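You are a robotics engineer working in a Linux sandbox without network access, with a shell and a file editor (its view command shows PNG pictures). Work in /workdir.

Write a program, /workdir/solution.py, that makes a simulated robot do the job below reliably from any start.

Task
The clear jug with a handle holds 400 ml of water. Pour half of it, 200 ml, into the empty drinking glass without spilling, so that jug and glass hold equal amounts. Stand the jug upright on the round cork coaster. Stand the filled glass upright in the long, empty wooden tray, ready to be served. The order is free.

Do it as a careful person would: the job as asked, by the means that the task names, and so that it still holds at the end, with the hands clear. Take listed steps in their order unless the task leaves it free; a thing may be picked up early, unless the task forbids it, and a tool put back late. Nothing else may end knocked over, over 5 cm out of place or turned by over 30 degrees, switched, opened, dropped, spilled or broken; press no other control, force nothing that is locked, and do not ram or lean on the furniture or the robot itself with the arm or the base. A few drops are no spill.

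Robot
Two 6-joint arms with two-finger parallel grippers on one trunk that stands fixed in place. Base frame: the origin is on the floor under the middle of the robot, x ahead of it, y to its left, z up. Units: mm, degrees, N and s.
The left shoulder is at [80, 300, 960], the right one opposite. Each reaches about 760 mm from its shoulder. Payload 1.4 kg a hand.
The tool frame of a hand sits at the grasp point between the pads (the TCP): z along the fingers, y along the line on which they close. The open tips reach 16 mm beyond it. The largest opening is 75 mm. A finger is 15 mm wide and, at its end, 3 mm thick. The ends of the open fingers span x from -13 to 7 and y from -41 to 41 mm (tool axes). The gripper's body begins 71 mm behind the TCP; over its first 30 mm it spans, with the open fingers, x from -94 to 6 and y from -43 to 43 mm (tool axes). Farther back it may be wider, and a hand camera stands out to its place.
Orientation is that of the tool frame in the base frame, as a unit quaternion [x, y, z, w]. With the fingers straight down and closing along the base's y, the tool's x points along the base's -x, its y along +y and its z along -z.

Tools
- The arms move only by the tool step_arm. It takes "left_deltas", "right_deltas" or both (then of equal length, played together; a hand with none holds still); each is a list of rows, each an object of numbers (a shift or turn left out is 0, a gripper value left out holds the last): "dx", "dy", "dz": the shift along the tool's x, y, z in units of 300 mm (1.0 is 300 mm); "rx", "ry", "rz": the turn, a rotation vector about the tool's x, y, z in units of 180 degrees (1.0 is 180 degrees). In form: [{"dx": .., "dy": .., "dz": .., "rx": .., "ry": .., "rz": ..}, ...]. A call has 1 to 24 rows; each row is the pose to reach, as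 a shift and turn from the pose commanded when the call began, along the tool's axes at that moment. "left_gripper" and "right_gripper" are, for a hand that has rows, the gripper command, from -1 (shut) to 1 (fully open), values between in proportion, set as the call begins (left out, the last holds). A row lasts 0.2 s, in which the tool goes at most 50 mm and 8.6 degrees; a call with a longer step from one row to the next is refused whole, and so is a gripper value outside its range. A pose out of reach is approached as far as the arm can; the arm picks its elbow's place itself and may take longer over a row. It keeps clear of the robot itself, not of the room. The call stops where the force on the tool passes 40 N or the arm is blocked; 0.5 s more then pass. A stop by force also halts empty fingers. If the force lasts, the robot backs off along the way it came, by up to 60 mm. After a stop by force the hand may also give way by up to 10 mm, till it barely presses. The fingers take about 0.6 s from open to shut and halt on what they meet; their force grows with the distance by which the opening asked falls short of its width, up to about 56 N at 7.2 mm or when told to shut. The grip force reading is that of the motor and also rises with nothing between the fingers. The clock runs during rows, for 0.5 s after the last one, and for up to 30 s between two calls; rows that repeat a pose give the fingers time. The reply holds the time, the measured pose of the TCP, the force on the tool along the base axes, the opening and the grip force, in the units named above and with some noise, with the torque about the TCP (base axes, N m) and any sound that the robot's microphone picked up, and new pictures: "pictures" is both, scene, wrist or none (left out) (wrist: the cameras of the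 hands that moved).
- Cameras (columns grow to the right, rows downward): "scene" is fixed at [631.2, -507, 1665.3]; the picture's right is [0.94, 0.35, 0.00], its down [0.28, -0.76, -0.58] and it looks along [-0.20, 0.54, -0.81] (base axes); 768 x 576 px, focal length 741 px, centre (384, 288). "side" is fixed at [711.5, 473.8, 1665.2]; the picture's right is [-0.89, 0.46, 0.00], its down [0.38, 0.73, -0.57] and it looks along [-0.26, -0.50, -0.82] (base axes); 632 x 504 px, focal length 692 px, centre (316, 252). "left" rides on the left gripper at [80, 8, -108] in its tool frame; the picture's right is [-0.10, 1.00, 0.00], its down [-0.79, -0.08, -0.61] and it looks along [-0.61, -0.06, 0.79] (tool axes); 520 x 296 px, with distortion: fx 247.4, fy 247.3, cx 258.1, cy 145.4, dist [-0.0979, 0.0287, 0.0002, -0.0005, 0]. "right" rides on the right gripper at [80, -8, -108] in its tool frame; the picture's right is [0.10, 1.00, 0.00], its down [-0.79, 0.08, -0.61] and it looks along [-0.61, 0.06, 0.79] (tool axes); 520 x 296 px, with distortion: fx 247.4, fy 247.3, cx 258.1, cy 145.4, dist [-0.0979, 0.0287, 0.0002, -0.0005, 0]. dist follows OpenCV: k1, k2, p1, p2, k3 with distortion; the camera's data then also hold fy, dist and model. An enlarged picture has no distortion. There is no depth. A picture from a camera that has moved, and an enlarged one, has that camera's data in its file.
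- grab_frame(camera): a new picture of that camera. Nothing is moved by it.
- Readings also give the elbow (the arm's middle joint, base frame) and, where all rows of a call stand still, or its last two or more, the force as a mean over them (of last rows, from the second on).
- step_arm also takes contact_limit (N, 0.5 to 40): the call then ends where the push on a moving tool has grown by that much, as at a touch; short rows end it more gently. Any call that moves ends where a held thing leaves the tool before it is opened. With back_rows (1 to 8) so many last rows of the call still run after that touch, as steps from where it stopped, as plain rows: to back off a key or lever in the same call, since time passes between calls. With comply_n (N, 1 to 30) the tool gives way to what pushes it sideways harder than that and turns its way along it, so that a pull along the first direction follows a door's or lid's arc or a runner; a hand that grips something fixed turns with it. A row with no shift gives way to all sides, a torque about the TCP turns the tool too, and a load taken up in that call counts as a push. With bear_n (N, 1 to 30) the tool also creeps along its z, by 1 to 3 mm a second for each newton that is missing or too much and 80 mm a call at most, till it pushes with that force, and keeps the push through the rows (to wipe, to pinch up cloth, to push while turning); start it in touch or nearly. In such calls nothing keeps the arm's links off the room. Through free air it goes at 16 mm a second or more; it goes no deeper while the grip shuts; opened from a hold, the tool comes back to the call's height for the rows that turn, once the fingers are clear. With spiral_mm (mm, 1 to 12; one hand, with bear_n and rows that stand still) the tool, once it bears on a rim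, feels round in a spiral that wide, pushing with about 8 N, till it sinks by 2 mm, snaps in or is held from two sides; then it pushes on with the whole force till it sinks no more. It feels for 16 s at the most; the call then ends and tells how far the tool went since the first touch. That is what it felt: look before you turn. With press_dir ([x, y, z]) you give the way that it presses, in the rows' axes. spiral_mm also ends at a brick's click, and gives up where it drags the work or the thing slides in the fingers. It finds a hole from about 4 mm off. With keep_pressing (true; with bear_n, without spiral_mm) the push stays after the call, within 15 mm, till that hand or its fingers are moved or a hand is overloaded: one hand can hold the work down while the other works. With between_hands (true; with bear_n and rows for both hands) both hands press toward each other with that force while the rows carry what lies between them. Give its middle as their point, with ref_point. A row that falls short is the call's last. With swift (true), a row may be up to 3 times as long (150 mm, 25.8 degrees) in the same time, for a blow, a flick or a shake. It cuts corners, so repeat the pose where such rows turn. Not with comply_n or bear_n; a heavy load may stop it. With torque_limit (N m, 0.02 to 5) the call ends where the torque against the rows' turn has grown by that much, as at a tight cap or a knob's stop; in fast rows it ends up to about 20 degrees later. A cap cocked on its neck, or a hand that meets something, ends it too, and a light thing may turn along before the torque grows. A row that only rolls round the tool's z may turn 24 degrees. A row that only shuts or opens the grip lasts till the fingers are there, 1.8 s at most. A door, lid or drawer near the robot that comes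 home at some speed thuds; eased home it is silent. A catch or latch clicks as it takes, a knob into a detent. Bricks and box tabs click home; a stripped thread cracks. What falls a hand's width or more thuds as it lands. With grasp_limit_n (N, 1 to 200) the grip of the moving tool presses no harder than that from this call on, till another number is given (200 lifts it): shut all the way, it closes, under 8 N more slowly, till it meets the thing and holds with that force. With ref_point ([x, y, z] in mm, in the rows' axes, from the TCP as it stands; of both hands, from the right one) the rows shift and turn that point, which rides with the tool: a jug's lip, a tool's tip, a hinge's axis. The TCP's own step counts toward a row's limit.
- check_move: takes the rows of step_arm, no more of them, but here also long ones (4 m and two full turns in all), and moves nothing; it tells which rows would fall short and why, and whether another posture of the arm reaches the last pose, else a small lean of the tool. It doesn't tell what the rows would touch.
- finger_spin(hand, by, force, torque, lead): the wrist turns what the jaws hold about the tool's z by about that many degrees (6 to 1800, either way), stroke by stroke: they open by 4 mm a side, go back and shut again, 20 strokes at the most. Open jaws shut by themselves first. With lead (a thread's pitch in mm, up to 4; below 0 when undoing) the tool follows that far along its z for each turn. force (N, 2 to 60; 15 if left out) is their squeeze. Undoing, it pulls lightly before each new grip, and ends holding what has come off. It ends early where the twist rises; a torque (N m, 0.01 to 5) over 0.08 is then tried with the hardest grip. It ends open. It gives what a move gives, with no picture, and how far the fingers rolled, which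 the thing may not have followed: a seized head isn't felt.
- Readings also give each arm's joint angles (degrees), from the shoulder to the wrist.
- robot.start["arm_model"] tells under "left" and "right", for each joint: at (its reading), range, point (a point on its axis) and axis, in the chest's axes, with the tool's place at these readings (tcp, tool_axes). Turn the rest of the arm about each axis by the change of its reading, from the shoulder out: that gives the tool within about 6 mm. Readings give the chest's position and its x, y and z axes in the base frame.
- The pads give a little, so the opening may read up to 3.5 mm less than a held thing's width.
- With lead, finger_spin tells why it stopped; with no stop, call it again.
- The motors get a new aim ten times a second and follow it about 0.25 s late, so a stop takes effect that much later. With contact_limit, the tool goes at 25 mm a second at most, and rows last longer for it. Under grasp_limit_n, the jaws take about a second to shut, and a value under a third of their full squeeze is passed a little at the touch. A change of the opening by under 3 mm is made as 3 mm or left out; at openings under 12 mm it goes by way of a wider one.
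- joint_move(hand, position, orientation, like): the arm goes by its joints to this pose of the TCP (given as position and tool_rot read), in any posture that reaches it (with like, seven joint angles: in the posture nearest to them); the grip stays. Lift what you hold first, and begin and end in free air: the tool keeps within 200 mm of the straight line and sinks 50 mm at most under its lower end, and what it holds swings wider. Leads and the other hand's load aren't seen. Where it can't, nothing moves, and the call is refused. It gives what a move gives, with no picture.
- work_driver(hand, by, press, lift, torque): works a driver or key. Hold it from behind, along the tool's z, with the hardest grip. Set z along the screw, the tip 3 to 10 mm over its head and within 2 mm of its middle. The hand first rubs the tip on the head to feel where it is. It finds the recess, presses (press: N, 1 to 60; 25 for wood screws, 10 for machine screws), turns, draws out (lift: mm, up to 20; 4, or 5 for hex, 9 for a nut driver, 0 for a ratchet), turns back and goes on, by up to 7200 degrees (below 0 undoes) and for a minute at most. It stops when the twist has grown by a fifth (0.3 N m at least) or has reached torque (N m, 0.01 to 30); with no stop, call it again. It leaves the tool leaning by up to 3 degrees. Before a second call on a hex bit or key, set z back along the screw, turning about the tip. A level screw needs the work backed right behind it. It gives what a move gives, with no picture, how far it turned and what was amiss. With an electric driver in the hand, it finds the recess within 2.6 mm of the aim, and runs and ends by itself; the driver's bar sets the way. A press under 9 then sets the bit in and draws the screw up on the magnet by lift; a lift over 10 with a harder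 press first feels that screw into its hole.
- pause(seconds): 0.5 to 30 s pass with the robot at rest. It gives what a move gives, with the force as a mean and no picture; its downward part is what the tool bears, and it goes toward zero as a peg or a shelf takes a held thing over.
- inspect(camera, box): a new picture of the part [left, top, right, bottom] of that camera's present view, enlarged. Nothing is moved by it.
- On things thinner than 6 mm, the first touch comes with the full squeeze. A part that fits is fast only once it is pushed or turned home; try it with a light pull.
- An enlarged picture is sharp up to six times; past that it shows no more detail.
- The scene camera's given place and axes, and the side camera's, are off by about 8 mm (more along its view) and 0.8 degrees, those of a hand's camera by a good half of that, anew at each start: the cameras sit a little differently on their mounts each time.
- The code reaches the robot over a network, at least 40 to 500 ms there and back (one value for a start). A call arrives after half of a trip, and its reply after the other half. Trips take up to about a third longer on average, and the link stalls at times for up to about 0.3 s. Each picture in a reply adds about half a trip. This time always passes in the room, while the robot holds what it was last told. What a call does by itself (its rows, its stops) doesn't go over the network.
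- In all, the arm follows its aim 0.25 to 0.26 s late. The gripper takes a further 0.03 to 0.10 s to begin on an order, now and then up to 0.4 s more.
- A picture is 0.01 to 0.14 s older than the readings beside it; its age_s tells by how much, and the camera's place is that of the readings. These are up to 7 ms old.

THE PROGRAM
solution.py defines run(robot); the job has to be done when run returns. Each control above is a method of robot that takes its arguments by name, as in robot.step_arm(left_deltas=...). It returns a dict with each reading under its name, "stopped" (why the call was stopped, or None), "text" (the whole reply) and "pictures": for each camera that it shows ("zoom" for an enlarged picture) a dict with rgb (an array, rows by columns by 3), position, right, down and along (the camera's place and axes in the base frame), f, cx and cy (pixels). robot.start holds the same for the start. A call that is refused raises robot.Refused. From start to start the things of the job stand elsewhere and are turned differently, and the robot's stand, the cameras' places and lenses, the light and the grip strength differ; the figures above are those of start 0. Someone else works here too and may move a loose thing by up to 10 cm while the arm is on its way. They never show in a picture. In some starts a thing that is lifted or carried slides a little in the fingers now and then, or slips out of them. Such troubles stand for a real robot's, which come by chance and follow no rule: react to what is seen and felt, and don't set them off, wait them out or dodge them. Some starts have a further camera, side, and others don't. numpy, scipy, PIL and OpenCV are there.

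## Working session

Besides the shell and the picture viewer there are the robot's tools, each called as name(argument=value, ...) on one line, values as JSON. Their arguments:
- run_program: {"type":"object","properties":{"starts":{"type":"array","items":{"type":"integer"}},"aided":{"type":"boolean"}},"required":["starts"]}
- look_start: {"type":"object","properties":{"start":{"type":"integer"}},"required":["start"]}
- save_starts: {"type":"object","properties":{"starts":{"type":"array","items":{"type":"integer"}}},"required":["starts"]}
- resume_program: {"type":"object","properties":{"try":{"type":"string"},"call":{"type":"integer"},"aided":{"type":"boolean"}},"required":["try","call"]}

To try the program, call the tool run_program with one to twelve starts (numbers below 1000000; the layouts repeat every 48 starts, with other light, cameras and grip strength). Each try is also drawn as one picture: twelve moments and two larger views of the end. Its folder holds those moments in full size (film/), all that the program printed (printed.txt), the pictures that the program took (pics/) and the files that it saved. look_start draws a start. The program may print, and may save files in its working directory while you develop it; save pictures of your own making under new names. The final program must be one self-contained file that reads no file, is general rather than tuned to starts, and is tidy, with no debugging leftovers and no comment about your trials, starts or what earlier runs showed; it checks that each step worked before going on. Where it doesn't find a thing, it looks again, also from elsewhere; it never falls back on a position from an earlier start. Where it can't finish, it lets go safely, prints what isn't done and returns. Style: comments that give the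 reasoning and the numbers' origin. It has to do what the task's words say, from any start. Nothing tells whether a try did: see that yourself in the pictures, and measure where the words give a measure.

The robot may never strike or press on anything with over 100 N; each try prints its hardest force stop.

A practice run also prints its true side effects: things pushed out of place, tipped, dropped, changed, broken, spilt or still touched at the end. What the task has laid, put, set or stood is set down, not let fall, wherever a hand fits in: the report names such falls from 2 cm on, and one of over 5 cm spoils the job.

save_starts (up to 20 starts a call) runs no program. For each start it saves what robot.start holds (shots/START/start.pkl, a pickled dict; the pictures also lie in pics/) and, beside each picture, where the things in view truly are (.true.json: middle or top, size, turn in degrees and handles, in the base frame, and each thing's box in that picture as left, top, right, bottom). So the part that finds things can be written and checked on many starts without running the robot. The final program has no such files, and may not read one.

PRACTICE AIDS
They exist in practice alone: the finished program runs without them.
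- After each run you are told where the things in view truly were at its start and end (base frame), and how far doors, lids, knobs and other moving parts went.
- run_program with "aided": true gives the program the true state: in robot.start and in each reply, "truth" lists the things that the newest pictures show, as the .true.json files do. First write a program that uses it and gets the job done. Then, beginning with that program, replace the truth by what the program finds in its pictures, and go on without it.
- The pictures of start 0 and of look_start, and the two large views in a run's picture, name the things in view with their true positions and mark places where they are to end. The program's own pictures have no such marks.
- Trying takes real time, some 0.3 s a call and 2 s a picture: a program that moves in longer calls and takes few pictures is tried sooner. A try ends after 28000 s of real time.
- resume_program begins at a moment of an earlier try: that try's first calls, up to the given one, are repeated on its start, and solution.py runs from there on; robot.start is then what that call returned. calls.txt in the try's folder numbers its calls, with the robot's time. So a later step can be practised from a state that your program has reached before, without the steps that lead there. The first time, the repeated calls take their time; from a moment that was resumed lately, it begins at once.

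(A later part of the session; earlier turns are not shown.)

```bash
cd /workdir && cmp solution.py dev/final_066.py && echo identical && python3 -c "import ast;ast.parse(open('solution.py').read());print('parses')" && wc -l solution.py && grep -nE "open\(|pickle|truth|imwrite|\.save\(" solution.py | head
```

```text
identical
parses
1715 solution.py
```

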